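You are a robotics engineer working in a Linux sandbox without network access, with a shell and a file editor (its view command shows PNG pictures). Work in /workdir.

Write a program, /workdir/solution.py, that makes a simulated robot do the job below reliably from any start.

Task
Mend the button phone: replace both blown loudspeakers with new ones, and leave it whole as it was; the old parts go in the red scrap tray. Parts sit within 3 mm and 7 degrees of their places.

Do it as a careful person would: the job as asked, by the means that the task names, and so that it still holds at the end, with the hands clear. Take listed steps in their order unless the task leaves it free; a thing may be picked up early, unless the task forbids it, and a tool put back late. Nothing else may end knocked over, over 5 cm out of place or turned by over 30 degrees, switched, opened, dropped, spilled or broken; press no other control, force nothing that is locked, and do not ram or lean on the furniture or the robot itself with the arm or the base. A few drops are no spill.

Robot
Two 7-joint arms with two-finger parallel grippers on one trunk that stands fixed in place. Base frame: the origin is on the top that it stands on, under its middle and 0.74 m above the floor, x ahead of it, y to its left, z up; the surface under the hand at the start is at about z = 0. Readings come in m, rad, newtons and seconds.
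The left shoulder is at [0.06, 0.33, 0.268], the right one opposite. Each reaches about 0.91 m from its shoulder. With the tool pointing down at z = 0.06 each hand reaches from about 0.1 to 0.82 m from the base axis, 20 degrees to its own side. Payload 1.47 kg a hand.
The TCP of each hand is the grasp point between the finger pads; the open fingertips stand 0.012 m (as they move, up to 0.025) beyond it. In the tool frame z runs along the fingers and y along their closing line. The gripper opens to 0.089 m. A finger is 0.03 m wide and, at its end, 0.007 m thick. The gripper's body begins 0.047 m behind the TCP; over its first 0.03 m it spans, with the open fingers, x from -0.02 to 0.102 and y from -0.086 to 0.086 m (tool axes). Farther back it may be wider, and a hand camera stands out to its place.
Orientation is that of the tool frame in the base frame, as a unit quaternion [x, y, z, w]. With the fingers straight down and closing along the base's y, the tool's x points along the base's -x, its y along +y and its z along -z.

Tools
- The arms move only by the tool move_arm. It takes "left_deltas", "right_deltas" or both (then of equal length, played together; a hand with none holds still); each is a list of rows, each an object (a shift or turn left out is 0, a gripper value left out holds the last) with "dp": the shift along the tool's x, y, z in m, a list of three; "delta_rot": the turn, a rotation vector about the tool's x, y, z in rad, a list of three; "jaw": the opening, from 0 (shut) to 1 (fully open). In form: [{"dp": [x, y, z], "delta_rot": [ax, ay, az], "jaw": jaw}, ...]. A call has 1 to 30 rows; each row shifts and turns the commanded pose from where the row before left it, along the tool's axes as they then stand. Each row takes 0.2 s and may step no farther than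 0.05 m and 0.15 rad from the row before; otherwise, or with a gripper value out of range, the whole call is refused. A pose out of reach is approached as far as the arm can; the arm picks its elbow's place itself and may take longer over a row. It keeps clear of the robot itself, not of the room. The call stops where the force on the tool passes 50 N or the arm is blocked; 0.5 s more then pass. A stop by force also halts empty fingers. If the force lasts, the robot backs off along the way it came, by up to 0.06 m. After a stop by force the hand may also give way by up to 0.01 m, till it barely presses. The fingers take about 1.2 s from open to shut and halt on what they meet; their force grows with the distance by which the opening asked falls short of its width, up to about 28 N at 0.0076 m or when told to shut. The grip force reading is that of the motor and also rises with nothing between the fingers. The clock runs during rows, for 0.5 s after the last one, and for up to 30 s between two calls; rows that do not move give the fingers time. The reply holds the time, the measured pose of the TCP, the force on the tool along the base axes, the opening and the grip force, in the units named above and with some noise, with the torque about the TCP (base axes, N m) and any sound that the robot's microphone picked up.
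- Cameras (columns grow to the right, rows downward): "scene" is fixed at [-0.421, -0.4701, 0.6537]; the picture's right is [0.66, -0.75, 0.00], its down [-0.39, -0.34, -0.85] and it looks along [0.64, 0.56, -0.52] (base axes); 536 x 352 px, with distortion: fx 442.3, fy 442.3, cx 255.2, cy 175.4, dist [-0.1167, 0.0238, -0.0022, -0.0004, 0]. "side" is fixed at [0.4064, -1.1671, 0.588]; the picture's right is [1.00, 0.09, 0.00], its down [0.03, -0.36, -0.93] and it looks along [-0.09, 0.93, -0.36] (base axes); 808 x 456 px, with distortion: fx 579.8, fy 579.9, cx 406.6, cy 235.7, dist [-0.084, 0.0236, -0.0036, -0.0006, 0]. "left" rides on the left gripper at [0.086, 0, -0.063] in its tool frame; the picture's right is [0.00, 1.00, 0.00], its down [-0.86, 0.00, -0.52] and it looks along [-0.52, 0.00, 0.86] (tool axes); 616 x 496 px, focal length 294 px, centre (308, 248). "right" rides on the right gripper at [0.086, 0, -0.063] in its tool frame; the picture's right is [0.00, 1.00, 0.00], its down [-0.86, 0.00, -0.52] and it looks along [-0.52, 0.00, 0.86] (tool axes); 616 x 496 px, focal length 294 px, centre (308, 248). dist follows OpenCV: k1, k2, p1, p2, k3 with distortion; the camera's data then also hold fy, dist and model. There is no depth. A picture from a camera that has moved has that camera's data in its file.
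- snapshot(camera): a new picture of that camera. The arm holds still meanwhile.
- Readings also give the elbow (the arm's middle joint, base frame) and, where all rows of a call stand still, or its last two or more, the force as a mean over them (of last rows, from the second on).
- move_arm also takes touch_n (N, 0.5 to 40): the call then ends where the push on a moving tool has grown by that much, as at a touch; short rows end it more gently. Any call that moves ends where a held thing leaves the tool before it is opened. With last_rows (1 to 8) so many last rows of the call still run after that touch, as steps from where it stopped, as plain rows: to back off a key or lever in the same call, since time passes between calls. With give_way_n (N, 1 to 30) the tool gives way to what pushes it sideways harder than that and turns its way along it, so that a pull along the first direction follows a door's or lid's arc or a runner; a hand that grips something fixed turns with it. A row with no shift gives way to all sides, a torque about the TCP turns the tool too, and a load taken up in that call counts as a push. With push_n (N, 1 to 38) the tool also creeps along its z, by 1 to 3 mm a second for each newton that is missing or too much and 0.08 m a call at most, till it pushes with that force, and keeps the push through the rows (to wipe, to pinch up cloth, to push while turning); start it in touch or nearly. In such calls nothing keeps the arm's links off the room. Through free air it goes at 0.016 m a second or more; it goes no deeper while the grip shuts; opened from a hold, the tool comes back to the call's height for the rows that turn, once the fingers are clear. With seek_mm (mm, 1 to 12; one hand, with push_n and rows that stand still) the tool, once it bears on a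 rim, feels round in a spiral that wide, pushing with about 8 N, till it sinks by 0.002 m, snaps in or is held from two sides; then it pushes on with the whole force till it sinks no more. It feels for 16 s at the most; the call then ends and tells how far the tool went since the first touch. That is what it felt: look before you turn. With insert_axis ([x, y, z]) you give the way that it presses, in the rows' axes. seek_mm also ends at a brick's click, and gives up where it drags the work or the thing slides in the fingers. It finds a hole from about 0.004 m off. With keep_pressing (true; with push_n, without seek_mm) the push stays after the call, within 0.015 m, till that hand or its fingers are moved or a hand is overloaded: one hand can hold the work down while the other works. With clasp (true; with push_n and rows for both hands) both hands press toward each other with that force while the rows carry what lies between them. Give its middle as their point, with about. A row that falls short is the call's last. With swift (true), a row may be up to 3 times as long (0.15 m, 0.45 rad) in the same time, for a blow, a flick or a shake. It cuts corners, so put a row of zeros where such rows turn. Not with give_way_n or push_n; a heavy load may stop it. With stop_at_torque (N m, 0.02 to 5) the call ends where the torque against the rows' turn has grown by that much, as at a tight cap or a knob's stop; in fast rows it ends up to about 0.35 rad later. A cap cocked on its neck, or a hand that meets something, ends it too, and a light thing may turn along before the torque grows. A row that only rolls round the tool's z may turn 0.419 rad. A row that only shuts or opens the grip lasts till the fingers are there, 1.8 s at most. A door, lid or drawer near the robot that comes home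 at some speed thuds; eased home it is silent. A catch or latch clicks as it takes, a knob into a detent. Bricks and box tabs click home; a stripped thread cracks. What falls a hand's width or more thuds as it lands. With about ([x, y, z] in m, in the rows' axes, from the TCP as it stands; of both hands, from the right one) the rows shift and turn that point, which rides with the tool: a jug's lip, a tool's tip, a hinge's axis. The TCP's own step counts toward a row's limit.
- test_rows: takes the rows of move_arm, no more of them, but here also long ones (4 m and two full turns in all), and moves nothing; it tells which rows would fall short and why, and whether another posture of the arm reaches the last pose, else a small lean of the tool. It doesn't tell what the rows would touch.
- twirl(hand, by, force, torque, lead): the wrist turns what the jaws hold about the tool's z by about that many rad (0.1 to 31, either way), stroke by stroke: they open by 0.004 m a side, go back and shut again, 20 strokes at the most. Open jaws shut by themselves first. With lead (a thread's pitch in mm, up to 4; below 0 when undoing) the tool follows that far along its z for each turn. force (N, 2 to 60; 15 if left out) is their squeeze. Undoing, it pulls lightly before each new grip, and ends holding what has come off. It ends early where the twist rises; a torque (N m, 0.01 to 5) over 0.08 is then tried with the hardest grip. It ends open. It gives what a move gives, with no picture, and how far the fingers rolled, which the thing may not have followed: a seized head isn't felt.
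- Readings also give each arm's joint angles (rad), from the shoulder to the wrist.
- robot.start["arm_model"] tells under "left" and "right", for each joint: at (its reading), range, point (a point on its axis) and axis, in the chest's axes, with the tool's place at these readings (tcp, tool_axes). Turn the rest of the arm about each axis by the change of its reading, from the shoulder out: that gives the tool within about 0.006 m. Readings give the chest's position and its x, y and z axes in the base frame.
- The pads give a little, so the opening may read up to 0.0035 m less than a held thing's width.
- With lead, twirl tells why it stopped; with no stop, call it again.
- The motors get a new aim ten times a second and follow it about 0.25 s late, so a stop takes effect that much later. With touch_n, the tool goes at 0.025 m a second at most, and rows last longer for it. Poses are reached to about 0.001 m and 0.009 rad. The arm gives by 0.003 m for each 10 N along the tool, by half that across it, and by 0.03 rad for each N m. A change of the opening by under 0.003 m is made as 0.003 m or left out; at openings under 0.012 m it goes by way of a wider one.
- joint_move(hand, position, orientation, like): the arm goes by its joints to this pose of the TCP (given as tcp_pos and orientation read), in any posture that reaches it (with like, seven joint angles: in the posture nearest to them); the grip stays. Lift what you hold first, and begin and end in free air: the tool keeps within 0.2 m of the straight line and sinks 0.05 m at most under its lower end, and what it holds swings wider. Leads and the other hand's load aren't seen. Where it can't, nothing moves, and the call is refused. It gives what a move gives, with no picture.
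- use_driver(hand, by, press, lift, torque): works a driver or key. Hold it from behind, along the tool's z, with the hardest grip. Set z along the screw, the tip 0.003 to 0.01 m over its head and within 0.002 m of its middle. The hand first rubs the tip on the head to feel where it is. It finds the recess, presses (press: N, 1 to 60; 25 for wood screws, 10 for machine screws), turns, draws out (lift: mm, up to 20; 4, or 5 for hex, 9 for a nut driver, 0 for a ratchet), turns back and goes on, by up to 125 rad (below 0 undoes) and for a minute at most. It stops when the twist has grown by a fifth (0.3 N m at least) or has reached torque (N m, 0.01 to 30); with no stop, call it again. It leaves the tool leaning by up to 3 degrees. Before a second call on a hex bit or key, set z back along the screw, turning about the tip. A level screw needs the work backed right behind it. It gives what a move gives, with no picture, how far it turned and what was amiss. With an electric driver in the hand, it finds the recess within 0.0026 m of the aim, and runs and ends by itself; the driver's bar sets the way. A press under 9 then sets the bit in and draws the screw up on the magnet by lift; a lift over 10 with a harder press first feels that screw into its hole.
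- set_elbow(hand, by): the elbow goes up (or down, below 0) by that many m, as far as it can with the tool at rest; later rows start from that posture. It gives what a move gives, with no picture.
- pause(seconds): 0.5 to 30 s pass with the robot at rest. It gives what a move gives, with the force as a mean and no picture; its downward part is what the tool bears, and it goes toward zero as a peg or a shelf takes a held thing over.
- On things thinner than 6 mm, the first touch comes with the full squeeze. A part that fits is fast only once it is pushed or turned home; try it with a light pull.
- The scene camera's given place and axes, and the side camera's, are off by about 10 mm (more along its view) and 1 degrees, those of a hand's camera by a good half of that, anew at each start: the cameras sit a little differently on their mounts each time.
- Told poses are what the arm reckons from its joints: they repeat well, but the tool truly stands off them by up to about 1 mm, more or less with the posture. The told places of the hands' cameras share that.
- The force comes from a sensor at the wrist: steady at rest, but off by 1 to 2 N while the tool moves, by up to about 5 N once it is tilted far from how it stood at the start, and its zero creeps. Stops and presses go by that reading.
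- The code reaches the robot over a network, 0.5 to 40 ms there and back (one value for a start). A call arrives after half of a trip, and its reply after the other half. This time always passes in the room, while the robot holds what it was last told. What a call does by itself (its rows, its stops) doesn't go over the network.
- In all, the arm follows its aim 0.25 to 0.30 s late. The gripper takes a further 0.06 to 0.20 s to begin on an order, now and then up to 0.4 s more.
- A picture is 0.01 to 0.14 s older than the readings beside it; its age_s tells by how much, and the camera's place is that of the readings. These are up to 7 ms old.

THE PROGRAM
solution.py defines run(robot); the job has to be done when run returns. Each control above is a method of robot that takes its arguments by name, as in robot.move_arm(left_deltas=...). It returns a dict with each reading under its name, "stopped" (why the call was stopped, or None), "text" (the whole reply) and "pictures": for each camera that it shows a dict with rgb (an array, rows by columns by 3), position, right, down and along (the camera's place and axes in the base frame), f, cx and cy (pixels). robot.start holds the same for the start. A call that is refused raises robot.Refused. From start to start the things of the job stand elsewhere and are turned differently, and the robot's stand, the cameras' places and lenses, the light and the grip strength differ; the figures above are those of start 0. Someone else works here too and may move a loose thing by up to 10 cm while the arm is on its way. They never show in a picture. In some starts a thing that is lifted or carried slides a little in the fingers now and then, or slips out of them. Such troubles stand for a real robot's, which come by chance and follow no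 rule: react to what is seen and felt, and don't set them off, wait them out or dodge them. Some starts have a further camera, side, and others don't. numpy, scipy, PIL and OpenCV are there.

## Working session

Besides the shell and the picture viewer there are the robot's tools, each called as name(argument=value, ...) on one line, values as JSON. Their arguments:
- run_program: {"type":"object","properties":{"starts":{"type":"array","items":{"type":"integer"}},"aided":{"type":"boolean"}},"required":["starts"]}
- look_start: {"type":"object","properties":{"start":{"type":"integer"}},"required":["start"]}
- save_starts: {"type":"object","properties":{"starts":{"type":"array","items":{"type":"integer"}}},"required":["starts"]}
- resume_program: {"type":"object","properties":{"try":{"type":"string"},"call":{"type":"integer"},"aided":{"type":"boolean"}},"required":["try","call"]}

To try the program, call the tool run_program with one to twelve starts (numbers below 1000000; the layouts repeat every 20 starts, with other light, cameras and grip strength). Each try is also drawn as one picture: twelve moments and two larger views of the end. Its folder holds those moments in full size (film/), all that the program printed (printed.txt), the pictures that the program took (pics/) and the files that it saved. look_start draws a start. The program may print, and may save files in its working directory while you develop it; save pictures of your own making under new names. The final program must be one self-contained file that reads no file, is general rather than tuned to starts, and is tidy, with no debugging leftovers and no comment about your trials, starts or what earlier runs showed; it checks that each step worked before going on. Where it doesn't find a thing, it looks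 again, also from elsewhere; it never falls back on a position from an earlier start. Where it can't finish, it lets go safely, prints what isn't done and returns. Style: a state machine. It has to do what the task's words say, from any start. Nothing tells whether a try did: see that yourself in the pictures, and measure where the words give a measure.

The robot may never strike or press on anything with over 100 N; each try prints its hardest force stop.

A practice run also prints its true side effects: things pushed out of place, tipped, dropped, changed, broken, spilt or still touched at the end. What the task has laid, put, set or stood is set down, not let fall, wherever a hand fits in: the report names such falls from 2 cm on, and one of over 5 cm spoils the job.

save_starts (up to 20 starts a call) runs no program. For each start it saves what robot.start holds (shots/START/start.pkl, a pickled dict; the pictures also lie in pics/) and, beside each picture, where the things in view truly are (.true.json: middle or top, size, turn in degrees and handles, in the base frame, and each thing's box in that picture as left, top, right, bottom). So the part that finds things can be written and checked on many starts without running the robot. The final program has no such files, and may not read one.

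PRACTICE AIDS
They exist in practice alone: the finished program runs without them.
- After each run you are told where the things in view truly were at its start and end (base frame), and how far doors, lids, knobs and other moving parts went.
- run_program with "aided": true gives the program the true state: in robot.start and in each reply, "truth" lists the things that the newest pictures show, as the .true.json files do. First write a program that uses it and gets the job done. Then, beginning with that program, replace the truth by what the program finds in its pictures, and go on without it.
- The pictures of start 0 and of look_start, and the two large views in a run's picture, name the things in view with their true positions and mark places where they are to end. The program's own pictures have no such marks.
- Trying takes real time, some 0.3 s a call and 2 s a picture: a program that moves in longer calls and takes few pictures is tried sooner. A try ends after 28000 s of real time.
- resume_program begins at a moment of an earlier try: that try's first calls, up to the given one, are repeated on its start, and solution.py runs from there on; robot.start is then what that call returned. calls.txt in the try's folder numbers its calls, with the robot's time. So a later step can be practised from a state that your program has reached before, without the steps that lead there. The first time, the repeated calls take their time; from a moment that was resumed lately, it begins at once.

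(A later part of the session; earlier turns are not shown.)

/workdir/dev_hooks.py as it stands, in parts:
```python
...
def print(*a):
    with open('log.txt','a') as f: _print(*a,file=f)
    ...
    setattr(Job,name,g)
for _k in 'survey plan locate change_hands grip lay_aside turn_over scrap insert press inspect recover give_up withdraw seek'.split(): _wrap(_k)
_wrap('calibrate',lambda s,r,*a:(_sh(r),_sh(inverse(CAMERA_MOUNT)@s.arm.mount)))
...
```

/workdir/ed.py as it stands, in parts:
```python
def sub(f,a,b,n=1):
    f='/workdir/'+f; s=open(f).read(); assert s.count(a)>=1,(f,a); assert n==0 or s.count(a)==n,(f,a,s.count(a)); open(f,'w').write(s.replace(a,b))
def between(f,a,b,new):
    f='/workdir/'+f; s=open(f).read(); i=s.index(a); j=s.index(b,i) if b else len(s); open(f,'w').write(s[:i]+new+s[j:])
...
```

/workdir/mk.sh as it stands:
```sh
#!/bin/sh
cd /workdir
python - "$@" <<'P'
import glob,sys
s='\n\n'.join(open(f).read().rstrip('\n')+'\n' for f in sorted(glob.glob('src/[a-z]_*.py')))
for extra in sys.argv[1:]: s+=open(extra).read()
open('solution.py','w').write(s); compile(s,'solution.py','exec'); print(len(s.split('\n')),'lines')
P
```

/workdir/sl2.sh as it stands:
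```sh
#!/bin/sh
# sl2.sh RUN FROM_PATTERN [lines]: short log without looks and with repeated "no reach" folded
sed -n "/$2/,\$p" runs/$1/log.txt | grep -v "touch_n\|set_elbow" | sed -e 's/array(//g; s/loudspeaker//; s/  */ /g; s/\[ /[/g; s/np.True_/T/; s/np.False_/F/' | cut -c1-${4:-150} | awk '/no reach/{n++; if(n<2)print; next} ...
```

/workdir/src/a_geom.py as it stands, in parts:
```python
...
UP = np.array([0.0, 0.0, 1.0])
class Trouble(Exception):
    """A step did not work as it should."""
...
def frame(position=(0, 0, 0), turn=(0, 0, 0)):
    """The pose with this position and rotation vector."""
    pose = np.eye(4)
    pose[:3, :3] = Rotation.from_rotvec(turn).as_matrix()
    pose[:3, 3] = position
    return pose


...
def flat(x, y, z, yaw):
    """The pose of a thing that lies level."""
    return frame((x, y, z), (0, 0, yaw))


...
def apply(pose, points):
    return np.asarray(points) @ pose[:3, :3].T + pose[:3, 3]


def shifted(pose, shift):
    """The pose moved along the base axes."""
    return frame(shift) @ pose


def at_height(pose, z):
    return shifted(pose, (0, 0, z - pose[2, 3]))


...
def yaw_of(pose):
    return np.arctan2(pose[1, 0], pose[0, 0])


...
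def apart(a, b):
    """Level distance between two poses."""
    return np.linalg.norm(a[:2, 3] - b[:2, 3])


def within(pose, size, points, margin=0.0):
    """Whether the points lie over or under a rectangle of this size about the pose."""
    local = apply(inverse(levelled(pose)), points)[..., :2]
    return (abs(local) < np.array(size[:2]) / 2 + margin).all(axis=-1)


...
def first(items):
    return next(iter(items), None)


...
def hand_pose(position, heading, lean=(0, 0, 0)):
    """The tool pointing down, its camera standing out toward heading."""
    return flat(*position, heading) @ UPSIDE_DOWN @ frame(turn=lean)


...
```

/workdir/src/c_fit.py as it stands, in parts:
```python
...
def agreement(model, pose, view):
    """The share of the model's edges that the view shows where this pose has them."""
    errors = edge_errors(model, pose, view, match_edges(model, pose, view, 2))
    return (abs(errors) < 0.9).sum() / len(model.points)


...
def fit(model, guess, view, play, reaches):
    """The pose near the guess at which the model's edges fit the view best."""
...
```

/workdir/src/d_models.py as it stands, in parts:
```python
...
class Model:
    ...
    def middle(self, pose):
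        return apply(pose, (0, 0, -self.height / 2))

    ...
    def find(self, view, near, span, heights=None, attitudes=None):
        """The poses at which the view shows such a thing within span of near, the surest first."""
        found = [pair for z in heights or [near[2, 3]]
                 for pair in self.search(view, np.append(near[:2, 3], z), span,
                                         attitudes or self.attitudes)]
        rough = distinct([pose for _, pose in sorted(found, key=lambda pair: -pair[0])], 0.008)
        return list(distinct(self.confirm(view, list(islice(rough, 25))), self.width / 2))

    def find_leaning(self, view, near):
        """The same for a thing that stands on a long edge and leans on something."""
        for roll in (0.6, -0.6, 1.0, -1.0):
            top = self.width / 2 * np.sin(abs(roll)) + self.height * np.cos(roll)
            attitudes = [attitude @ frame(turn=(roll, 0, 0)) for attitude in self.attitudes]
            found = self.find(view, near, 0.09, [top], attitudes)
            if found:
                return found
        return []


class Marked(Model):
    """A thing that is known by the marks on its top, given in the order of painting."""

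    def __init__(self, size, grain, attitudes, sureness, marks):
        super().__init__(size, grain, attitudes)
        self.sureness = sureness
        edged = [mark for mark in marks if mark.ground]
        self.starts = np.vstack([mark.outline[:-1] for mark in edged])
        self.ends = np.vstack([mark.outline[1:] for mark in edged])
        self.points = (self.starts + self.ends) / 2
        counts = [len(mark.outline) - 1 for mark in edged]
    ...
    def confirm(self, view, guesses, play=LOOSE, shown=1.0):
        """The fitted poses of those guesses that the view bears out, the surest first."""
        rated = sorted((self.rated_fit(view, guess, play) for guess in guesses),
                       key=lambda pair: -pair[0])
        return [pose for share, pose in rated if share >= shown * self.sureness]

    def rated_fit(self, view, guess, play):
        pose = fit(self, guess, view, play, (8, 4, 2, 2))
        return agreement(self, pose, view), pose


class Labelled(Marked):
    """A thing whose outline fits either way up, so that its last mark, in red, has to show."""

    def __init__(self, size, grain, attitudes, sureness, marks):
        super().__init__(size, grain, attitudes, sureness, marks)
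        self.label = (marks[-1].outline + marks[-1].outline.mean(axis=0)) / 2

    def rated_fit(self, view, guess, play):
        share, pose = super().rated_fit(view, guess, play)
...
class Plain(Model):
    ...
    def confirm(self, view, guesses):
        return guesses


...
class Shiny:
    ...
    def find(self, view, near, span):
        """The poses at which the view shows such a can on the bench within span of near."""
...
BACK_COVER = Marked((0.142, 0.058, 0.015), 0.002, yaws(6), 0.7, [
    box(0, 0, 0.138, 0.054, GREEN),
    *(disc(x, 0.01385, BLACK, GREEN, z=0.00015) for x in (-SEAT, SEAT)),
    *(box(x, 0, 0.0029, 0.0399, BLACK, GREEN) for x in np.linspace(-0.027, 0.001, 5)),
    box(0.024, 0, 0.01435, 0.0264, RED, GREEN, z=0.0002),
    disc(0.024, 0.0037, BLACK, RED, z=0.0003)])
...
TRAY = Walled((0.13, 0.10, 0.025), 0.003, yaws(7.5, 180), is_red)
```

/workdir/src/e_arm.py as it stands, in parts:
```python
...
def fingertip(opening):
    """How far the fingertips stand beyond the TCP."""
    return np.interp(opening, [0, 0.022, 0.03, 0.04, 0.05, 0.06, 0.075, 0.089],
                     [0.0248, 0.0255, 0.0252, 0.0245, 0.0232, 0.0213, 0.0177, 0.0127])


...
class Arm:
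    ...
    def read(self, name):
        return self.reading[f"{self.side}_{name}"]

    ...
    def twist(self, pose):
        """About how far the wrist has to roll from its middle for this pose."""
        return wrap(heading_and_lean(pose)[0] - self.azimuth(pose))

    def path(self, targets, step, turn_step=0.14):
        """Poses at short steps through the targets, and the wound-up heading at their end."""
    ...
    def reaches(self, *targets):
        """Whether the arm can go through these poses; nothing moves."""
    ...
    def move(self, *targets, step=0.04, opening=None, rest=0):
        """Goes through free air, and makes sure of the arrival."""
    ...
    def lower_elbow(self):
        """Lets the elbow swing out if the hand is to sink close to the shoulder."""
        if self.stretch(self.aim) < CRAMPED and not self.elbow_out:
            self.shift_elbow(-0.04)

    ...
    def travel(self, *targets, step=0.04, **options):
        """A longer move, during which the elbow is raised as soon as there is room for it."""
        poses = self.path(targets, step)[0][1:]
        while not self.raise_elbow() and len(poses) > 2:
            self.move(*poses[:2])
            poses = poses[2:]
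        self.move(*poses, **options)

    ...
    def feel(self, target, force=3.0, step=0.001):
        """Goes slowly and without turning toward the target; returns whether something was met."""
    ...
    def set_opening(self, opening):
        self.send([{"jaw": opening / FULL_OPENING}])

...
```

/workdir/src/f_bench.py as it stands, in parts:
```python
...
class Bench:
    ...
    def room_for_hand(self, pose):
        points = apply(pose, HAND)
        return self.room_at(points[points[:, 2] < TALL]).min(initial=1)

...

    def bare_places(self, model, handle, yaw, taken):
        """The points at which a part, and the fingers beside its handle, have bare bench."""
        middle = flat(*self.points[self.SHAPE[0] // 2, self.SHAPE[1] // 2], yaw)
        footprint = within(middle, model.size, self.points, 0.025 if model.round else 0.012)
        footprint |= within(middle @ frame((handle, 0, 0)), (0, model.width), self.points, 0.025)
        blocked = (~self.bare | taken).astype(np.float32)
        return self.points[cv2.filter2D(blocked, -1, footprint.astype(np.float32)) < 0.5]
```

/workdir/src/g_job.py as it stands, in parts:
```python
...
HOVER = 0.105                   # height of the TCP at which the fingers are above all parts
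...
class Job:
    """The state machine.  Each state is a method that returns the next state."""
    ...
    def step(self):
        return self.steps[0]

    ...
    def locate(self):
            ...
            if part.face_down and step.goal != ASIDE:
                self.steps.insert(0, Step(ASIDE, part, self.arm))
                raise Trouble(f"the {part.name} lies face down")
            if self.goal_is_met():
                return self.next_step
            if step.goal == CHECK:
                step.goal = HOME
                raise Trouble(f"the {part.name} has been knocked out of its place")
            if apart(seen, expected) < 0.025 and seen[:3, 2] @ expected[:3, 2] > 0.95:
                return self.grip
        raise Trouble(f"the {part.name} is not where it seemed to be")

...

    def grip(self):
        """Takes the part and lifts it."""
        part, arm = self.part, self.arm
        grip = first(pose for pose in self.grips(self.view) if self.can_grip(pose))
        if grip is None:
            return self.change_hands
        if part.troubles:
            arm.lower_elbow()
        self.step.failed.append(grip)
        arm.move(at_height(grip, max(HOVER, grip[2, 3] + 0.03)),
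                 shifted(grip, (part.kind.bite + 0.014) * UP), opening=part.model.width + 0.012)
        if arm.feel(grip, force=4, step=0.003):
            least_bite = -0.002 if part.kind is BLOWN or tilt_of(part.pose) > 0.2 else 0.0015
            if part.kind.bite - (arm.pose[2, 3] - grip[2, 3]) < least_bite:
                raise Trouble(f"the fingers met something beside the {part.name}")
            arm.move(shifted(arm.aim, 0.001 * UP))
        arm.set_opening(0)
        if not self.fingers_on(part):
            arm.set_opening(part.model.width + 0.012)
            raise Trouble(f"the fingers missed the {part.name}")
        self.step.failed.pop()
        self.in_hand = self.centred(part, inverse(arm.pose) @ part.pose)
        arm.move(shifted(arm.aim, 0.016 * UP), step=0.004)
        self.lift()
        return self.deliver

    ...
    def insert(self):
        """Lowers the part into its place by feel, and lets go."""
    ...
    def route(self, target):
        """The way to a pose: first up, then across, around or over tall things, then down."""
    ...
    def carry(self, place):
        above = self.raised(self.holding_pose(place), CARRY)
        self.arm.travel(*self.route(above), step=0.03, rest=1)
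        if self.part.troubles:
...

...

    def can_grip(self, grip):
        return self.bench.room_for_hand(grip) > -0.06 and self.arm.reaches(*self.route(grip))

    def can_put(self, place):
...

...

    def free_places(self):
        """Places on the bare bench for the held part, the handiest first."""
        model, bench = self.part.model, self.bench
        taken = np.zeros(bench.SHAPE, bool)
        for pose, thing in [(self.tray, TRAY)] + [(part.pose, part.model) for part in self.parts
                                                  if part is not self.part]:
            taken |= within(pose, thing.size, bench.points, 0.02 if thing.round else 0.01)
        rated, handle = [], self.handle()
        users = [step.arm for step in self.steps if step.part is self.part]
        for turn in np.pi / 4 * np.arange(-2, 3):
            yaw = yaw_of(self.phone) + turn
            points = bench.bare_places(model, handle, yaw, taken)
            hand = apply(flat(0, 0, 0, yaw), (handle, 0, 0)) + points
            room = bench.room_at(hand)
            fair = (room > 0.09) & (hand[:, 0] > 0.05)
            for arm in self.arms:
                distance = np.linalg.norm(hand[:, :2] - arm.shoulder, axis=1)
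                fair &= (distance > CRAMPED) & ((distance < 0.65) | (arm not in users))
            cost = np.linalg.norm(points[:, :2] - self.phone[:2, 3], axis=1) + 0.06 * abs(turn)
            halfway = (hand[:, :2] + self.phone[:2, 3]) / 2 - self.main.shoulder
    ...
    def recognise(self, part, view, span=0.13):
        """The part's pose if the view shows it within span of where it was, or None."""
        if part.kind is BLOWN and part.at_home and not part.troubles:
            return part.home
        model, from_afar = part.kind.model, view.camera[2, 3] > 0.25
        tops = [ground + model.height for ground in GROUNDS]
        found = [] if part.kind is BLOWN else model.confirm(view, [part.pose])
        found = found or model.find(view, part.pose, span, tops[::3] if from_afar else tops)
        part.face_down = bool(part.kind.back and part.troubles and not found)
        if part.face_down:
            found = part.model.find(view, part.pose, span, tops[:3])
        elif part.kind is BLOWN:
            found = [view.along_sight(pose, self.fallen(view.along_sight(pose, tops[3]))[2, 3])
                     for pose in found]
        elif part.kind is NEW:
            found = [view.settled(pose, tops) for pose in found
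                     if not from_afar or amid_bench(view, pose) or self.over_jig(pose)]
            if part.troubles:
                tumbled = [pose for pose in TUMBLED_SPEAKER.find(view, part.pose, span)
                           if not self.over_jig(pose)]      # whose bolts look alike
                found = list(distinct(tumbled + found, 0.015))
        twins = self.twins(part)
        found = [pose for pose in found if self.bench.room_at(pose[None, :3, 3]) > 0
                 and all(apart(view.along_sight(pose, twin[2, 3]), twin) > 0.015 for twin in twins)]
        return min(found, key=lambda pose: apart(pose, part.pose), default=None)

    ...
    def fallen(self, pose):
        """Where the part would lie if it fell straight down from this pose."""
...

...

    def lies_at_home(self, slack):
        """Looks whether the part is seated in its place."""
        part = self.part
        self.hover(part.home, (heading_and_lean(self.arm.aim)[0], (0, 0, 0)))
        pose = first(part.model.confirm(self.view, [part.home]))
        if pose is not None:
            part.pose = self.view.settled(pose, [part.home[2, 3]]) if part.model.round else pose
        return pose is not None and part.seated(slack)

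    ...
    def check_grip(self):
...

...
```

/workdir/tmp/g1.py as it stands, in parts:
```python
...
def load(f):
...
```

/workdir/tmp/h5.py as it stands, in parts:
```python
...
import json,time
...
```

```bash
cd /workdir && cat ed.py && cat > tmp/p1.py <<'P'
from ed import *
between(D,'    def find_leaning(self, view, near):','class Marked(Model):','''
''')
P
python - <<'P'
import re
s=open('/workdir/src/d_models.py').read()
a=s.index('\n    def find_leaning'); b=s.index('\n\nclass Marked')
s=s[:a]+s[b:]
s=s.replace('''        pose = fit(self, guess, view, play, (8, 4, 2, 2))
        return agreement(self, pose, view), pose
''','''        pose = fit(self, guess, view, play, (8, 4, 2, 2))
        return agreement(self, pose, view), pose

    def find_leaning(self, view, near):
        """The surest pose, if any, at which the thing stands on a long edge and leans."""
        found = []
        for roll in (0.6, -0.6, 1.0, -1.0):
            top = self.width / 2 * np.sin(abs(roll)) + self.height * np.cos(roll)
            attitudes = [attitude @ frame(turn=(roll, 0, 0)) for attitude in self.attitudes]
            found += self.find(view, near, 0.09, [top], attitudes)
        return self.confirm(view, found, shown=0.9 / self.sureness)[:1]
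''')
open('/workdir/src/d_models.py','w').write(s)
P
sed -n 62,80p src/d_models.py; python tmp/h5.py
```

```text
def sub(f,a,b,n=1):
    f='/workdir/'+f; s=open(f).read(); assert s.count(a)>=1,(f,a); assert n==0 or s.count(a)==n,(f,a,s.count(a)); open(f,'w').write(s.replace(a,b))
def between(f,a,b,new):
    f='/workdir/'+f; s=open(f).read(); i=s.index(a); j=s.index(b,i) if b else len(s); open(f,'w').write(s[:i]+new+s[j:])
A,B,C,D,E,F,G=('src/'+n for n in 'a_geom.py b_view.py c_fit.py d_models.py e_arm.py f_bench.py g_job.py'.split())
    def find(self, view, near, span, heights=None, attitudes=None):
        """The poses at which the view shows such a thing within span of near, the surest first."""
        found = [pair for z in heights or [near[2, 3]]
                 for pair in self.search(view, np.append(near[:2, 3], z), span,
                                         attitudes or self.attitudes)]
        rough = distinct([pose for _, pose in sorted(found, key=lambda pair: -pair[0])], 0.008)
        return list(distinct(self.confirm(view, list(islice(rough, 25))), self.width / 2))


class Marked(Model):
    """A thing that is known by the marks on its top, given in the order of painting."""

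    def __init__(self, size, grain, attitudes, sureness, marks):
        super().__init__(size, grain, attitudes)
        self.sureness = sureness
        edged = [mark for mark in marks if mark.ground]
        self.starts = np.vstack([mark.outline[:-1] for mark in edged])
        self.ends = np.vstack([mark.outline[1:] for mark in edged])
        self.points = (self.starts + self.ends) / 2
236 1.2s [(array([381. , 190.9,   6.4,  -0.5,   0.6,  89.9]), np.float64(0.75))]
240 2.3s []
251 2.6s []
255 1.5s [(array([324.9,  97.9,  20.3,  50.2,   0.2,  90.6]), np.float64(0.77))]
258 1.2s [(array([325.2, 195.9,  19.6, -50.3,   0.1, -89.8]), np.float64(1.0))]
262 0.5s [(array([326.6, 184.5,  14.3,  60.6,  -2.1, -89.9]), np.float64(0.88))]
265 0.8s [(array([325.8, 189.1,   7. , -49.9,  -1.5, -90.3]), np.float64(0.83))]
269 0.7s [(array([325.1, 186.2,   4.1,  31.3,  22. , -93.6]), np.float64(0.87))]
272 0.8s [(array([323.5, 191.8,  -4.7,  22.7,  46.1, -99. ]), np.float64(0.8))]
286 2.6s [(array([320.7, 223. ,  30.2, -33.6,  -0.3, -89. ]), np.float64(0.95))]
289 1.3s [(array([298.4, 244. ,  -1.6,  30.3,  25.1, -98.2]), np.float64(0.55))]
16 3.4s []
17 3.1s []
18 1.7s [(array([278. , 228.8,  28.4, -42.4,   0.3, -90.1]), np.float64(1.0))]
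19 0.7s [(array([279.3, 229.3,  19.8,  33.3,   9.3, -90.6]), np.float64(0.81))]
20 1.8s [(array([276.7, 231. ,  26.3, -42.4,   0.3, -90.1]), np.float64(0.99))]
21 0.6s [(array([272.3, 237.6,   5. ,  -4.7,  29. , -99.6]), np.float64(0.8))]
22 2.5s [(array([278.7, 229.3,  28.9, -42.6,  -0. , -89.9]), np.float64(1.0))]
17 2.6s []
18 3.2s []
19 3.1s []
20 1.0s [(array([ 68.1, -31.9,  29.4,  57.9,  -0.1,  58.5]), np.float64(1.0))]
15 2.1s []
16 0.6s [(array([206.7, -79.7,  28.1,  23.7,   3.1,  94.1]), np.float64(0.97))]
17 0.8s [(array([206. , -76.1,  18.7,  23.7,  -0.4,  93.1]), np.float64(0.98))]
```

```bash
cd /workdir && head -5 tmp/g1.py; ./mk.sh dev_hooks.py && python tmp/h5.py
```

```text
import pickle,sys,numpy as np,glob,re
src=open('/workdir/solution.py').read(); exec(src); import builtins; print=builtins.print
def load(f):
    d=pickle.load(open(f,'rb')); p=dict(d['pic']); p['rgb']=cv2.imdecode(d['png'],1)[:,:,::-1]
    v=View(p,d['pose'][:3,3],d['mount'].copy()); v.d=d; return v
1931 lines
236 5.0s []
240 2.3s []
251 2.7s []
255 2.3s [(array([324.2, 195.9,  20.4, -50.4,   0.1, -89.8]), np.float64(0.99))]
258 3.6s [(array([325.2, 195.9,  19.6, -50.3,   0.1, -89.8]), np.float64(1.0))]
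262 3.4s [(array([327.1, 184.4,  15.3, -50.8,   0.7, -89.6]), np.float64(1.0))]
265 2.1s [(array([325. , 187.5,  11.5, -50.4,   0.5, -89.5]), np.float64(0.96))]
269 2.9s [(array([326.2, 184.4,  14.6, -51.1,   0. , -89.8]), np.float64(1.0))]
272 2.5s [(array([325. , 185.6,  12.5, -51.2,   0.5, -89.8]), np.float64(0.99))]
286 4.7s [(array([320.7, 223. ,  30.3, -33.6,  -0.3, -89. ]), np.float64(0.95))]
289 4.7s [(array([323.4, 224.4,  31.2, -33.7,  -0.3, -88.8]), np.float64(0.95))]
16 3.3s []
17 3.2s []
18 3.8s [(array([278. , 228.8,  28.5, -42.4,   0.3, -90.1]), np.float64(1.0))]
19 3.8s [(array([280. , 228.9,  27.3, -42.1,   0.2, -90.2]), np.float64(0.98))]
20 2.5s [(array([276.7, 231. ,  26.2, -42.4,   0.3, -90.1]), np.float64(0.99))]
21 2.2s [(array([277.5, 230.2,  26.9, -42.3,   0.5, -90.2]), np.float64(0.99))]
22 4.6s [(array([278.7, 229.3,  28.9, -42.6,  -0. , -89.9]), np.float64(1.0))]
17 2.6s []
18 3.2s []
19 3.0s []
20 3.5s [(array([ 68.1, -31.9,  29.4,  57.9,  -0.1,  58.5]), np.float64(1.0))]
15 2.1s []
16 1.9s [(array([206.7, -79.8,  28.2,  23.8,   3.2,  94.1]), np.float64(0.97))]
17 3.1s [(array([206. , -76.1,  18.7,  23.7,  -0.4,  93.1]), np.float64(0.98))]
```

```bash
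cd /workdir && cat > tmp/p1.py <<'P'
import sys; sys.path.insert(0,'/workdir')
from ed import *
sub(G,'''        part.face_down = bool(part.kind.back and part.troubles and not found)
        if part.face_down:
            found = part.model.find(view, part.pose, span, tops[:3])
''','''        if part.troubles and not model.round:
            found = model.find_leaning(view, part.pose) or found
        part.face_down = bool(part.kind.back and part.troubles and not found)
        if part.face_down:
            found = (part.model.find(view, part.pose, span, tops[:3])
                     or part.model.find_leaning(view, part.pose))
''')
sub(G,'''            if apart(seen, expected) < 0.025 and seen[:3, 2] @ expected[:3, 2] > 0.95:
''','''            if self.is_hemmed_in():
                return self.push_clear
            if apart(seen, expected) < 0.025 and seen[:3, 2] @ expected[:3, 2] > 0.95:
''')
sub(G,'''    def grip(self):
''','''    def push_clear(self):
        """Pushes a fallen part by one end away from what it leans on or lies against."""
        part, arm = self.part, self.arm
        push = first(poses for poses in self.pushes()
                     if arm.reaches(*self.route(poses[0]), poses[1], at_height(poses[1], HOVER)))
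        if push is None:
            return self.change_hands
        start, shift = push[0], (push[1] - push[0])[:3, 3]
        arm.travel(*self.route(at_height(start, HOVER)), opening=0, rest=3)
        arm.lower_elbow()
        if arm.feel(start, force=4, step=0.003):
            arm.move(shifted(arm.aim, 0.002 * UP))
        arm.feel(shifted(arm.aim, shift), force=8, step=0.003)
        arm.move(shifted(arm.aim, -0.1 * shift))
        part.pose = self.fallen(shifted(part.pose, 0.7 * shift))
        self.step.failed.clear()
        raise Trouble(f"the {part.name} had to be pushed clear")

    def grip(self):
''')
sub(G,'''                 shifted(grip, (part.kind.bite + 0.014) * UP), opening=part.model.width + 0.012)
''','''                 shifted(grip, (part.kind.bite + (0.035 if part.troubles else 0.014)) * UP),
                 opening=part.model.width + 0.012)
''')
sub(G,'''    def can_grip(self, grip):
''','''    def pushes(self):
        """Slantwise pushes at the part's ends, as tool poses before and after; the best first."""
        model, rated = self.part.model, []
        lying = flat(*model.middle(self.part.pose)[:2], 0, yaw_of(self.part.pose))
        blocked = self.bench.points[~self.free_ground()]
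        for end, side in product((1, -1), repeat=2):
            spot = apply(lying, (end * (model.length / 2 + 0.023), side * 0.006, 0.003))
            shift = lying[:3, :3] @ (-end * 0.07, side * 0.035, 0)
            start = min((hand_pose(spot + fingertip(0) * UP, yaw_of(lying) + turn)
                         for turn in (0, np.pi)), key=lambda pose: abs(self.arm.twist(pose)))
            cost = 8 * within(start, (0.034, 0.018), blocked).sum()
            cost += within(shifted(lying, shift), model.size, blocked).sum()
            cost -= 1000 * side * lying[:3, 1] @ self.part.pose[:3, 2]
            poses = start, shifted(start, shift)
            if all(self.bench.room_for_hand(pose) > -0.06 for pose in poses):
                rated.append((cost, poses))
        return [poses for _, poses in sorted(rated, key=lambda pair: pair[0])]

    def can_grip(self, grip):
''')
sub(G,'''    def free_places(self):
        """Places on the bare bench for the held part, the handiest first."""
        model, bench = self.part.model, self.bench
        taken = np.zeros(bench.SHAPE, bool)
        for pose, thing in [(self.tray, TRAY)] + [(part.pose, part.model) for part in self.parts
                                                  if part is not self.part]:
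            taken |= within(pose, thing.size, bench.points, 0.02 if thing.round else 0.01)
        rated, handle = [], self.handle()
''','''    def free_ground(self):
        """The cells of the bench that are bare, and clear of the tray and the other parts."""
        free = self.bench.bare.copy()
        for pose, thing in [(self.tray, TRAY)] + [(part.pose, part.model) for part in self.parts
                                                  if part is not self.part]:
            free &= ~within(pose, thing.size, self.bench.points, 0.02 if thing.round else 0.01)
        return free

    def free_places(self):
        """Places on the bare bench for the held part, the handiest first."""
        model, bench, free = self.part.model, self.bench, self.free_ground()
        rated, handle = [], self.handle()
''')
sub(G,'bench.bare_places(model, handle, yaw, taken)','bench.places(model, handle, yaw, free)')
sub(F,'''    def bare_places(self, model, handle, yaw, taken):
        """The points at which a part, and the fingers beside its handle, have bare bench."""''','''    def places(self, model, handle, yaw, free):
        """The points at which a part, and the fingers beside its handle, find free cells."""''')
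sub(F,'''        blocked = (~self.bare | taken).astype(np.float32)
''','''        blocked = (~free).astype(np.float32)
''')
sub(G,'''    def lies_at_home(self, slack):
''','''    def is_hemmed_in(self):
        """Whether a long part off the phone leans sideways, or has been tried at all handles."""
        part = self.part
        if part.model.round or within(self.phone, BACK_COVER.size, part.model.middle(part.pose)):
            return False
        return abs(part.pose[2, 1]) > 0.3 or len(self.step.failed) >= len(part.kind.handles)

    def lies_at_home(self, slack):
''')
sub('dev_hooks.py','change_hands grip','change_hands push_clear grip')
P
python tmp/p1.py && cat > tmp/f2.py <<'P'

# experiment: let the layers fall beside the phone's axis
_rng=np.random.default_rng()
DROPS={'back cover':1,'battery':2,'inner cover':2}
_la=Job.lay_aside
def _drop(self):
    name=self.part.name
    if DROPS.get(name) and not self.part.face_down:
        DROPS[name]-=1
        off=_rng.choice([-1,1])*_rng.uniform(0.024,0.046); al=_rng.uniform(-0.03,0.03); yaw=_rng.normal()*0.1
        place=self.part.home@flat(al,off,0,yaw)
        if not self.can_put(place): return _la(self)
        print('DROP',name,round(al,3),round(off,3),round(yaw,2))
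        self.carry(place); self.arm.set_opening(self.part.model.width+0.014); self.robot.pause(seconds=1)
        self.part.troubles=0
        self.check_grip()
    return _la(self)
Job.lay_aside=_drop
_gm=Job.goal_is_met
_ns2=Job.next_step
def _stop(self):
    name=self.part.name; r=_ns2(self)
    return None if name=='inner cover' else r
Job.next_step=_stop
P
./mk.sh dev_hooks.py tmp/f2.py
```

```text
2008 lines
```

run_program(starts=[0,1,2,3,4,16], aided=true)

```text
start 0: the program ran to its end; ended at 1123 s after 409 calls; force stops 0; side effects: none; picture: runs/049_start0/film.png
truly, at the start (base frame, m): new loudspeaker middle [0.077, -0.058, 0.005], turned 178.0 degrees; new loudspeaker middle [0.397, 0.078, 0.005], turned 174.0 degrees; button phone body middle [0.275, 0.16, 0.024], turned -90.0 degrees; green back cover middle [0.275, 0.16, 0.038], turned -90.0 degrees; red scrap tray top [0.275, -0.225, 0.004], turned -90.0 degrees; spares board middle [0.275, -0.06, 0.004], turned -90.0 degrees; button phone leaflet middle [0.638, 0.102, 0.133], turned -96.0 degrees; red scrap tray middle [0.275, -0.225, 0.013], turned -90.0 degrees
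truly, at the end (base frame, m): new loudspeaker middle [0.077, -0.058, 0.005], turned 178.0 degrees; new loudspeaker middle [0.397, 0.078, 0.005], turned 174.0 degrees; thick phone battery middle [0.275, 0.16, 0.036], turned -90.0 degrees; button phone body middle [0.275, 0.16, 0.024], turned -90.0 degrees; grey inner cover middle [0.275, 0.16, 0.035], turned -90.0 degrees; green back cover middle [0.215, 0.175, 0.029], turned -92.0 degrees; red scrap tray top [0.275, -0.225, 0.004], turned -90.0 degrees; button phone leaflet middle [0.638, 0.102, 0.133], turned -96.0 degrees; spares board middle [0.275, -0.06, 0.004], turned -90.0 degrees; mug middle [0.69, -0.46, 0.048], turned 50.0 degrees
real 3645s; done 0; ['trouble: the back cover has slipped out', 'trouble: the back cover is not to be seen', 'trouble: the back cover is not to be seen', 'trouble: the back cover is not to be seen', 'trouble: the back cover is not to be seen', 'trouble: the back cover is not to be seen', 'trouble: the back cover is not to be seen', 'trouble: the back cover is not to be seen', 'trouble: the back cover is not to be seen', 'trouble: the back cover is not to be seen', 'trouble: the back cover is not to be seen', 'trouble: the back cover is not to be seen']

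start 1: the program ran to its end; ended at 1160 s after 408 calls; force stops 0; side effects: none; picture: runs/049_start1/film.png
truly, at the start (base frame, m): new loudspeaker middle [0.368, 0.085, 0.005], turned 137.0 degrees; new loudspeaker middle [0.327, -0.031, 0.013], turned 176.0 degrees; button phone body middle [0.275, 0.16, 0.024], turned -90.0 degrees; green back cover middle [0.275, 0.16, 0.038], turned -90.0 degrees; red scrap tray top [0.275, -0.225, 0.004], turned -90.0 degrees; button phone leaflet middle [0.525, 0.102, 0.133], turned -94.0 degrees; spares board middle [0.273, -0.059, 0.004], turned -105.0 degrees; red scrap tray middle [0.275, -0.225, 0.013], turned -90.0 degrees
truly, at the end (base frame, m): new loudspeaker middle [0.368, 0.085, 0.005], turned 137.0 degrees; new loudspeaker middle [0.327, -0.031, 0.013], turned 176.0 degrees; thick phone battery middle [0.275, 0.16, 0.036], turned -90.0 degrees; button phone body middle [0.275, 0.16, 0.024], turned -90.0 degrees; grey inner cover middle [0.275, 0.16, 0.035], turned -90.0 degrees; green back cover middle [0.216, 0.149, 0.029], turned -89.0 degrees; red scrap tray top [0.275, -0.225, 0.004], turned -90.0 degrees; button phone leaflet middle [0.525, 0.102, 0.133], turned -94.0 degrees; spares board middle [0.273, -0.059, 0.004], turned -105.0 degrees; mug middle [0.69, -0.46, 0.048], turned 50.0 degrees
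real 3788s; done 0; ['trouble: the back cover has slipped out', 'trouble: the back cover is not to be seen', 'trouble: the back cover is not to be seen', 'trouble: the back cover is not to be seen', 'trouble: the back cover is not to be seen', 'trouble: the back cover is not to be seen', 'trouble: the back cover is not to be seen', 'trouble: the back cover is not to be seen', 'trouble: the back cover is not to be seen', 'trouble: the back cover is not to be seen', 'trouble: the back cover is not to be seen', 'trouble: the back cover is not to be seen']

start 2: the program ran to its end; ended at 325 s after 181 calls; force stops 0; side effects: none; picture: runs/049_start2/film.png
truly, at the start (base frame, m): new loudspeaker middle [0.177, 0.205, 0.005], turned -161.0 degrees; new loudspeaker middle [0.337, 0.189, 0.005], turned -98.0 degrees; button phone body middle [0.275, 0.16, 0.024], turned -90.0 degrees; green back cover middle [0.275, 0.16, 0.038], turned -90.0 degrees; red scrap tray top [0.275, -0.225, 0.004], turned -90.0 degrees; spares board middle [0.275, -0.06, 0.004], turned -90.0 degrees; button phone leaflet middle [0.507, 0.29, 0.133], turned -86.0 degrees; red scrap tray middle [0.275, -0.225, 0.013], turned -90.0 degrees
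truly, at the end (base frame, m): new loudspeaker middle [0.177, 0.205, 0.005], turned -161.0 degrees; new loudspeaker middle [0.336, 0.19, 0.005], turned -97.0 degrees; thick phone battery middle [0.341, 0.136, 0.006], turned -98.0 degrees; button phone body middle [0.275, 0.16, 0.024], turned -90.0 degrees; grey inner cover middle [0.387, 0.162, 0.013], turned -76.0 degrees; green back cover middle [0.176, 0.099, 0.008], turned -90.0 degrees; blown loudspeaker middle [0.275, 0.209, 0.033], turned -90.0 degrees; blown loudspeaker middle [0.275, 0.111, 0.033], turned -90.0 degrees; red scrap tray top [0.275, -0.225, 0.004], turned -90.0 degrees; spares board middle [0.275, -0.06, 0.004], turned -90.0 degrees; red scrap tray middle [0.275, -0.225, 0.013], turned -90.0 degrees; button phone leaflet middle [0.514, 0.312, 0.133], turned -85.0 degrees
real 874s; done 2; ['trouble: the back cover has slipped out', 'trouble: the back cover had to be pushed clear', 'trouble: the battery has slipped out', 'trouble: the inner cover has slipped out', 'trouble: the inner cover had to be pushed clear', 'trouble: the fingers met something beside the inner cover', 'trouble: the inner cover had to be pushed clear', 'trouble: the left hand cannot lay aside the inner cover', 'trouble: the right hand cannot lay aside the inner cover', 'trouble: the left hand cannot lay aside the inner cover', 'trouble: the right hand cannot lay aside the inner cover', 'trouble: the left hand cannot lay aside the inner cover']

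start 3: the program ran to its end; ended at 1211 s after 413 calls; force stops 0; side effects: none; picture: runs/049_start3/film.png
truly, at the start (base frame, m): new loudspeaker middle [0.119, -0.209, 0.005], turned 42.0 degrees; new loudspeaker middle [0.332, -0.394, 0.005], turned -124.0 degrees; button phone body middle [0.223, -0.117, 0.024], turned -45.0 degrees; green back cover middle [0.223, -0.117, 0.038], turned -45.0 degrees; red scrap tray top [0.495, -0.389, 0.004], turned -45.0 degrees; button phone leaflet middle [0.413, -0.024, 0.133], turned -42.0 degrees; spares board middle [0.378, -0.272, 0.004], turned -45.0 degrees; red scrap tray middle [0.495, -0.389, 0.013], turned -45.0 degrees
truly, at the end (base frame, m): new loudspeaker middle [0.119, -0.209, 0.005], turned 42.0 degrees; new loudspeaker middle [0.332, -0.394, 0.005], turned -124.0 degrees; thick phone battery middle [0.223, -0.117, 0.036], turned -45.0 degrees; button phone body middle [0.223, -0.117, 0.024], turned -45.0 degrees; grey inner cover middle [0.223, -0.117, 0.035], turned -45.0 degrees; green back cover middle [0.196, -0.17, 0.029], turned -43.0 degrees; red scrap tray top [0.495, -0.389, 0.004], turned -45.0 degrees; button phone leaflet middle [0.413, -0.024, 0.133], turned -42.0 degrees; spares board middle [0.378, -0.272, 0.004], turned -45.0 degrees; red scrap tray middle [0.495, -0.389, 0.013], turned -45.0 degrees
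real 3855s; done 0; ['trouble: the back cover has slipped out', 'trouble: the back cover is not to be seen', 'trouble: the back cover is not to be seen', 'trouble: the back cover is not to be seen', 'trouble: the back cover is not to be seen', 'trouble: the back cover is not to be seen', 'trouble: the back cover is not to be seen', 'trouble: the back cover is not to be seen', 'trouble: the back cover is not to be seen', 'trouble: the back cover is not to be seen', 'trouble: the back cover is not to be seen', 'trouble: the back cover is not to be seen']

start 4: the program ran to its end; ended at 1139 s after 409 calls; force stops 0; side effects: none; picture: runs/049_start4/film.png
truly, at the start (base frame, m): new loudspeaker middle [0.44, -0.016, 0.005], turned -156.0 degrees; new loudspeaker middle [0.207, -0.018, 0.013], turned -41.0 degrees; button phone body middle [0.275, 0.16, 0.024], turned -90.0 degrees; green back cover middle [0.275, 0.16, 0.038], turned -90.0 degrees; red scrap tray top [0.275, -0.225, 0.004], turned -90.0 degrees; red scrap tray middle [0.275, -0.225, 0.013], turned -90.0 degrees; button phone leaflet middle [0.547, 0.257, 0.133], turned -88.0 degrees; spares board middle [0.2, -0.068, 0.004], turned -82.0 degrees
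truly, at the end (base frame, m): new loudspeaker middle [0.44, -0.016, 0.005], turned -156.0 degrees; new loudspeaker middle [0.207, -0.018, 0.013], turned -41.0 degrees; thick phone battery middle [0.275, 0.16, 0.036], turned -90.0 degrees; button phone body middle [0.275, 0.16, 0.024], turned -90.0 degrees; grey inner cover middle [0.275, 0.16, 0.035], turned -90.0 degrees; green back cover middle [0.373, 0.171, 0.008], turned -91.0 degrees; red scrap tray top [0.275, -0.225, 0.004], turned -90.0 degrees; button phone leaflet middle [0.547, 0.257, 0.133], turned -88.0 degrees; mug middle [0.69, -0.46, 0.048], turned 50.0 degrees
real 3750s; done 0; ['trouble: the back cover has slipped out', 'trouble: the back cover is not to be seen', 'trouble: the back cover is not to be seen', 'trouble: the back cover is not to be seen', 'trouble: the back cover is not to be seen', 'trouble: the back cover is not to be seen', 'trouble: the back cover is not to be seen', 'trouble: the back cover is not to be seen', 'trouble: the back cover is not to be seen', 'trouble: the back cover is not to be seen', 'trouble: the back cover is not to be seen', 'trouble: the back cover is not to be seen']

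start 16: the program ran to its end; ended at 1074 s after 400 calls; force stops 0; side effects: none; picture: runs/049_start16/film.png
truly, at the start (base frame, m): new loudspeaker middle [0.333, 0.015, 0.01], turned -157.0 degrees; new loudspeaker middle [0.353, -0.153, 0.005], turned 105.0 degrees; button phone body middle [0.175, 0.16, 0.024], turned -90.0 degrees; green back cover middle [0.175, 0.16, 0.038], turned -90.0 degrees; red scrap tray top [0.175, -0.225, 0.004], turned -90.0 degrees; button phone leaflet middle [0.426, 0.297, 0.133], turned -89.0 degrees; spares board middle [0.286, -0.017, 0.004], turned -60.0 degrees; red scrap tray middle [0.175, -0.225, 0.013], turned -90.0 degrees
truly, at the end (base frame, m): new loudspeaker middle [0.333, 0.015, 0.01], turned -157.0 degrees; new loudspeaker middle [0.353, -0.153, 0.005], turned 105.0 degrees; thick phone battery middle [0.175, 0.16, 0.036], turned -90.0 degrees; button phone body middle [0.175, 0.16, 0.024], turned -90.0 degrees; grey inner cover middle [0.175, 0.16, 0.035], turned -90.0 degrees; green back cover middle [0.112, 0.159, 0.029], turned -90.0 degrees; red scrap tray top [0.175, -0.225, 0.004], turned -90.0 degrees; button phone leaflet middle [0.426, 0.297, 0.133], turned -89.0 degrees; mug middle [0.59, -0.46, 0.048], turned 50.0 degrees; spares board middle [0.286, -0.017, 0.004], turned -60.0 degrees
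real 3403s; done 0; ['trouble: the back cover has slipped out', 'trouble: the back cover is not to be seen', 'trouble: the left hand did not arrive', 'trouble: the back cover is not to be seen', 'trouble: the back cover is not to be seen', 'trouble: the back cover is not to be seen', 'trouble: the back cover is not to be seen', 'trouble: the back cover is not to be seen', 'trouble: the back cover is not to be seen', 'trouble: the back cover is not to be seen', 'trouble: the back cover is not to be seen', 'trouble: the back cover is not to be seen']
```

```bash
cd /workdir; for s in 0 1 3 4 16; do grep -h DROP runs/049_start$s/log.txt; done; ./sl2.sh 049_start2 'DROP|trouble|recognise|push|done|look v' 90 170
```

```text
DROP back cover -0.016 -0.039 0.06
DROP back cover 0.009 -0.033 0.1
DROP back cover 0.014 -0.028 0.13
DROP back cover -0.013 0.029 -0.03
DROP back cover -0.003 -0.044 0.12
```

View /workdir/runs/049_start0/film.png

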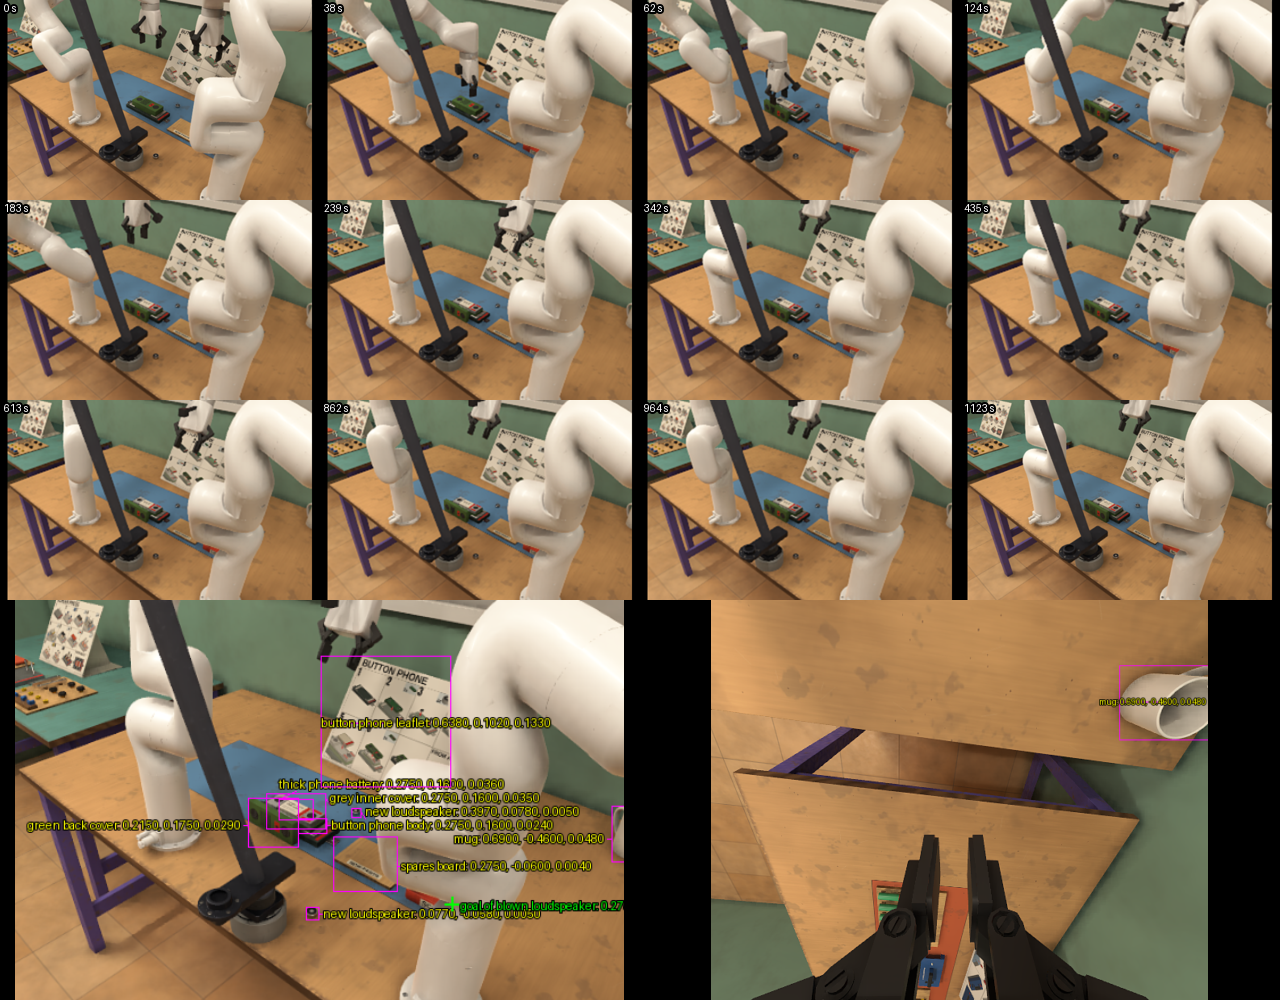

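```bash
cd /workdir && cat sl2.sh; grep -E 'DROP|trouble|recognise|push|done|look v|touch' runs/049_start2/log.txt | cut -c1-190 | head -90; sed -n '/def quarter_turns/,/def way_to_turn/p' src/g_job.py
```

```text
#!/bin/sh
# sl2.sh RUN FROM_PATTERN [lines]: short log without looks and with repeated "no reach" folded
sed -n "/$2/,\$p" runs/$1/log.txt | grep -v "touch_n\|set_elbow" | sed -e 's/array(//g; s/loudspeaker//; s/  */ /g; s/\[ /[/g; s/np.True_/T/; s/np.False_/F/' | cut -c1-${4:-150} | awk '/no reach/{n++; if(n<2)print; next}{if(n>1)print "   ... " n; n=0; print}' | head -${3:-80}
      look v001 
      look v002 
      look v003 
      look v004 
      look v005 
      look v006 
      look v007 
      look v008 
      look v009 
      look v010 
      look v011 [([0.275, 0.16, 0.038], -90.0, 0)]
    recognise (array([274.8, 160.2,  45.5,   0.1,  -0.1, -90. ]), 'home', array([ 0. , -0. ,  0. ,  0.1, -0.1, -0. ]))
       59.0 {'touch_n': 4}   [275.1 159.7  56. ] [-0.3, -0.1, 0.2] 0.0698
DROP back cover 0.029 0.025 -0.04
trouble: the back cover has slipped out
      look v012 [([0.325, 0.128, 0.031], -94.0, 45)]
    recognise (array([330.3, 127.5,  36.7, -44.9,   4.2, -94.2]), '', '')
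69s push_clear back cover left
       81.1 {'touch_n': 4}   [324.9  34.3  26.8] [-0.2, 0.0, 0.3] 0.0
       87.0 {'touch_n': 8}   [364.6 101.5  26.9] [-0.2, -0.3, 0.2] 0.0
trouble: the back cover had to be pushed clear
      look v013 [([0.344, 0.188, 0.015], -90.0, 16)]
    recognise (array([345.6, 187.9,  22.7, -16.3,  -0.2, -90. ]), '', '')
       102.5 {'touch_n': 4} row 16 (left hand): touch  [348.3 187.9  36.8] [0.0, -0.3, 0.3] 0.0706
      look v014 [([0.177, 0.1, 0.054], -90.0, 1)]
       118.3 {'touch_n': 4}   [175.2  99.1  34.8] [-0.2, -0.2, 0.1] 0.058
       120.0 {'touch_n': 3.0} row 6 (left hand): touch  [175.4  98.7  31.3] [-0.2, -0.2, 0.4] 0.058
done: lay aside the back cover
      look v015 [([0.275, 0.16, 0.036], -90.0, 0)]
    recognise (array([275. , 160.2,  41.1,   0.1,  -0.5, -90. ]), 'home', array([-0. ,  0.2, -0.6,  0.1, -0.5,  0. ]))
       127.7 {'touch_n': 4}   [275.2 160.5  57.8] [0.0, -0.3, 0.4] 0.0551
DROP battery 0.007 0.028 -0.04
trouble: the battery has slipped out
      look v016 [([0.339, 0.146, 0.006], -94.0, 0)]
    recognise (array([338.7, 145.6,  11.4,  -1.2,   0.1, -93.2]), '', '')
done: lay aside the battery
      look v017 [([0.275, 0.16, 0.035], -90.0, 0)]
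    recognise (array([274.9, 160.1,  42. ,  -0.1,  -0.1, -90. ]), 'home', array([ 0.1,  0.1,  0.1, -0.1, -0.1, -0. ]))
       152.0 {'touch_n': 4}   [274.6 110.9  56.8] [0.1, -0.3, 0.5] 0.0634
DROP inner cover -0.008 0.046 -0.06
trouble: the inner cover has slipped out
      look v018 [([0.322, 0.168, 0.029], -96.0, 26)]
    recognise (array([324.8, 168. ,  34.9, -26.3,  -2.9, -95.8]), '', '')
163s push_clear inner cover left
       178.1 {'touch_n': 4}   [337.3 257.2  26.7] [0.1, 0.1, 0.4] 0.0
       184.0 {'touch_n': 8}   [365.  183.3  27. ] [0.1, 0.4, 0.9] 0.0
trouble: the inner cover had to be pushed clear
      look v019 [([0.387, 0.103, 0.013], -84.0, 14)]
    recognise None
      look v020 [([0.387, 0.103, 0.013], -84.0, 14)]
    recognise (array([388.5, 103.5,  18.6, -13.8,   0.1, -84. ]), '', '')
      look v021 [([0.387, 0.103, 0.013], -84.0, 14)]
    recognise (array([388.4, 103.7,  19.2, -13.4,   0. , -83.9]), '', '')
       225.0 {'touch_n': 4} row 6 (left hand): touch  [386.5 152.5  63.3] [0.0, 0.3, 0.3] 0.0623
trouble: the fingers met something beside the inner cover
      look v022 [([0.387, 0.103, 0.013], -84.0, 14)]
    recognise (array([388.3, 103.4,  19.3, -13.4,   0. , -84. ]), '', '')
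232s push_clear inner cover left
       247.5 {'touch_n': 4}   [402.5  13.9  27.9] [0.4, 0.2, 0.4] 0.0
       253.5 {'touch_n': 8}   [430.3  87.1  28.5] [-1.0, -2.4, 3.3] 0.0
trouble: the inner cover had to be pushed clear
trouble: the left hand cannot lay aside the inner cover
      look v023 [([0.387, 0.162, 0.013], -76.0, 14)]
      look v024 [([0.387, 0.162, 0.013], -76.0, 14)]
      look v025 [([0.387, 0.162, 0.013], -76.0, 14)]
      look v026 [([0.387, 0.162, 0.013], -76.0, 14)]
      look v027 [([0.387, 0.162, 0.013], -76.0, 14)]
      look v028 [([0.387, 0.162, 0.013], -76.0, 14)]
trouble: the right hand cannot lay aside the inner cover
trouble: the left hand cannot lay aside the inner cover
trouble: the right hand cannot lay aside the inner cover
trouble: the left hand cannot lay aside the inner cover
trouble: the right hand cannot lay aside the inner cover
trouble: the left hand cannot lay aside the inner cover
trouble: the right hand cannot lay aside the inner cover
    def quarter_turns(self, place):
        """Yields the ways to turn the part over here, as tool poses before and after each turn."""
        model, reach = self.part.model, max(self.part.kind.handles)
        quarter = frame(turn=(0, -np.pi / 2, 0))
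        for heading in (yaw_of(place), yaw_of(place) + np.pi):
            lying = flat(*place[:2, 3], model.height / 2, heading)
            standing = at_height(lying, model.length / 2) @ quarter
            corners = apply(at_height(lying, 0.0015), [(0.007 + x, 0, 0) for x in (reach, -reach)])
            start, end = (hand_pose(corner, heading, (0, pitch, 0))
                          @ frame((np.copysign(0.015, pitch), 0, -fingertip(model.width)))
                          for corner, pitch in zip(corners, PITCH_RANGE))
            wrist = end @ frame((0, 0, -0.27))
            if (self.arm.stretch(wrist) > 0.15 and abs(self.arm.twist(start)) < WRIST_RANGE
                    and self.bench.room_for_forearm(self.arm.shoulder, wrist) > 0.1
                    and self.hand_fits(end) and self.hand_fits(start)):
                yield (start, standing @ inverse(lying) @ start,
                       standing @ inverse(lying @ quarter @ quarter) @ end, end)

    def way_to_turn(self, place):
```

```bash
cd /workdir && cat mont.py | head -30; grep -E 'DROP|trouble|look v' runs/049_start4/log.txt | cut -c1-150 | head -22; grep -h "slipped out" runs/0[2-4][0-8]_*/log.txt runs/048*/printed.txt | sort | uniq -c; ls -d runs/0[2-4][0-8]_* | wc -l
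```

```text
import sys
from PIL import Image
# usage: mont.py out ncol scale rot files...
out,nc,sc,rot=sys.argv[1],int(sys.argv[2]),float(sys.argv[3]),int(sys.argv[4])
ims=[Image.open(f).convert('RGB') for f in sys.argv[5:]]
ims=[i.rotate(rot,expand=True).resize((int(i.width*sc),int(i.height*sc)),Image.LANCZOS) for i in ims]
w=max(i.width for i in ims);h=max(i.height for i in ims)
W=Image.new('RGB',(w*nc,h*((len(ims)+nc-1)//nc)))
for k,i in enumerate(ims):W.paste(i,(k%nc*w,k//nc*h))
W.save(out)
      look v001 
      look v002 
      look v003 
      look v004 
      look v005 
      look v006 
      look v007 
      look v008 
      look v009 
      look v010 
      look v011 [([0.275, 0.16, 0.038], -90.0, 0)]
DROP back cover -0.013 0.029 -0.03
trouble: the back cover has slipped out
      look v012 [([0.373, 0.171, 0.008], -91.0, 180)]
      look v013 [([0.373, 0.171, 0.008], -91.0, 180)]
      look v014 [([0.373, 0.171, 0.008], -91.0, 180)]
      look v015 [([0.373, 0.171, 0.008], -91.0, 180)]
      look v016 [([0.373, 0.171, 0.008], -91.0, 180)]
      look v017 [([0.373, 0.171, 0.008], -91.0, 180)]
      look v018 [([0.373, 0.171, 0.008], -91.0, 180)]
      look v019 [([0.373, 0.171, 0.008], -91.0, 180)]
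      look v020 [([0.373, 0.171, 0.008], -91.0, 180)]
      5 trouble: the back cover has slipped out
      8 trouble: the battery has slipped out
     10 trouble: the blown loudspeaker has slipped out
      8 trouble: the inner cover has slipped out
      9 trouble: the new loudspeaker has slipped out
125
```

```bash
cd /workdir && ls runs/049_start4/pics | sed -n 1,24p | tr '\n' ' '; python - <<'P'
import pickle,cv2,numpy as np
def im(r,n): return cv2.imdecode(pickle.load(open(f'/workdir/runs/{r}/v{n:03d}.pkl','rb'))['png'],1)
a=np.hstack([im('049_start4',12),im('049_start4',13)]); b=np.hstack([im('049_start2',21),im('049_start0',12)])
cv2.imwrite('/workdir/tmp/m.png',np.vstack([a,b]))
P
```

```text
000_left.json 000_left.png 000_right.json 000_right.png 000_scene.json 000_scene.png 000_side.json 000_side.png 007_left.json 007_left.png 010_left.json 010_left.png 011_right.json 011_right.png 013_right.json 013_right.png 022_left.json 022_left.png 026_left.json 026_left.png 029_left.json 029_left.png 033_left.json 033_left.png 
```

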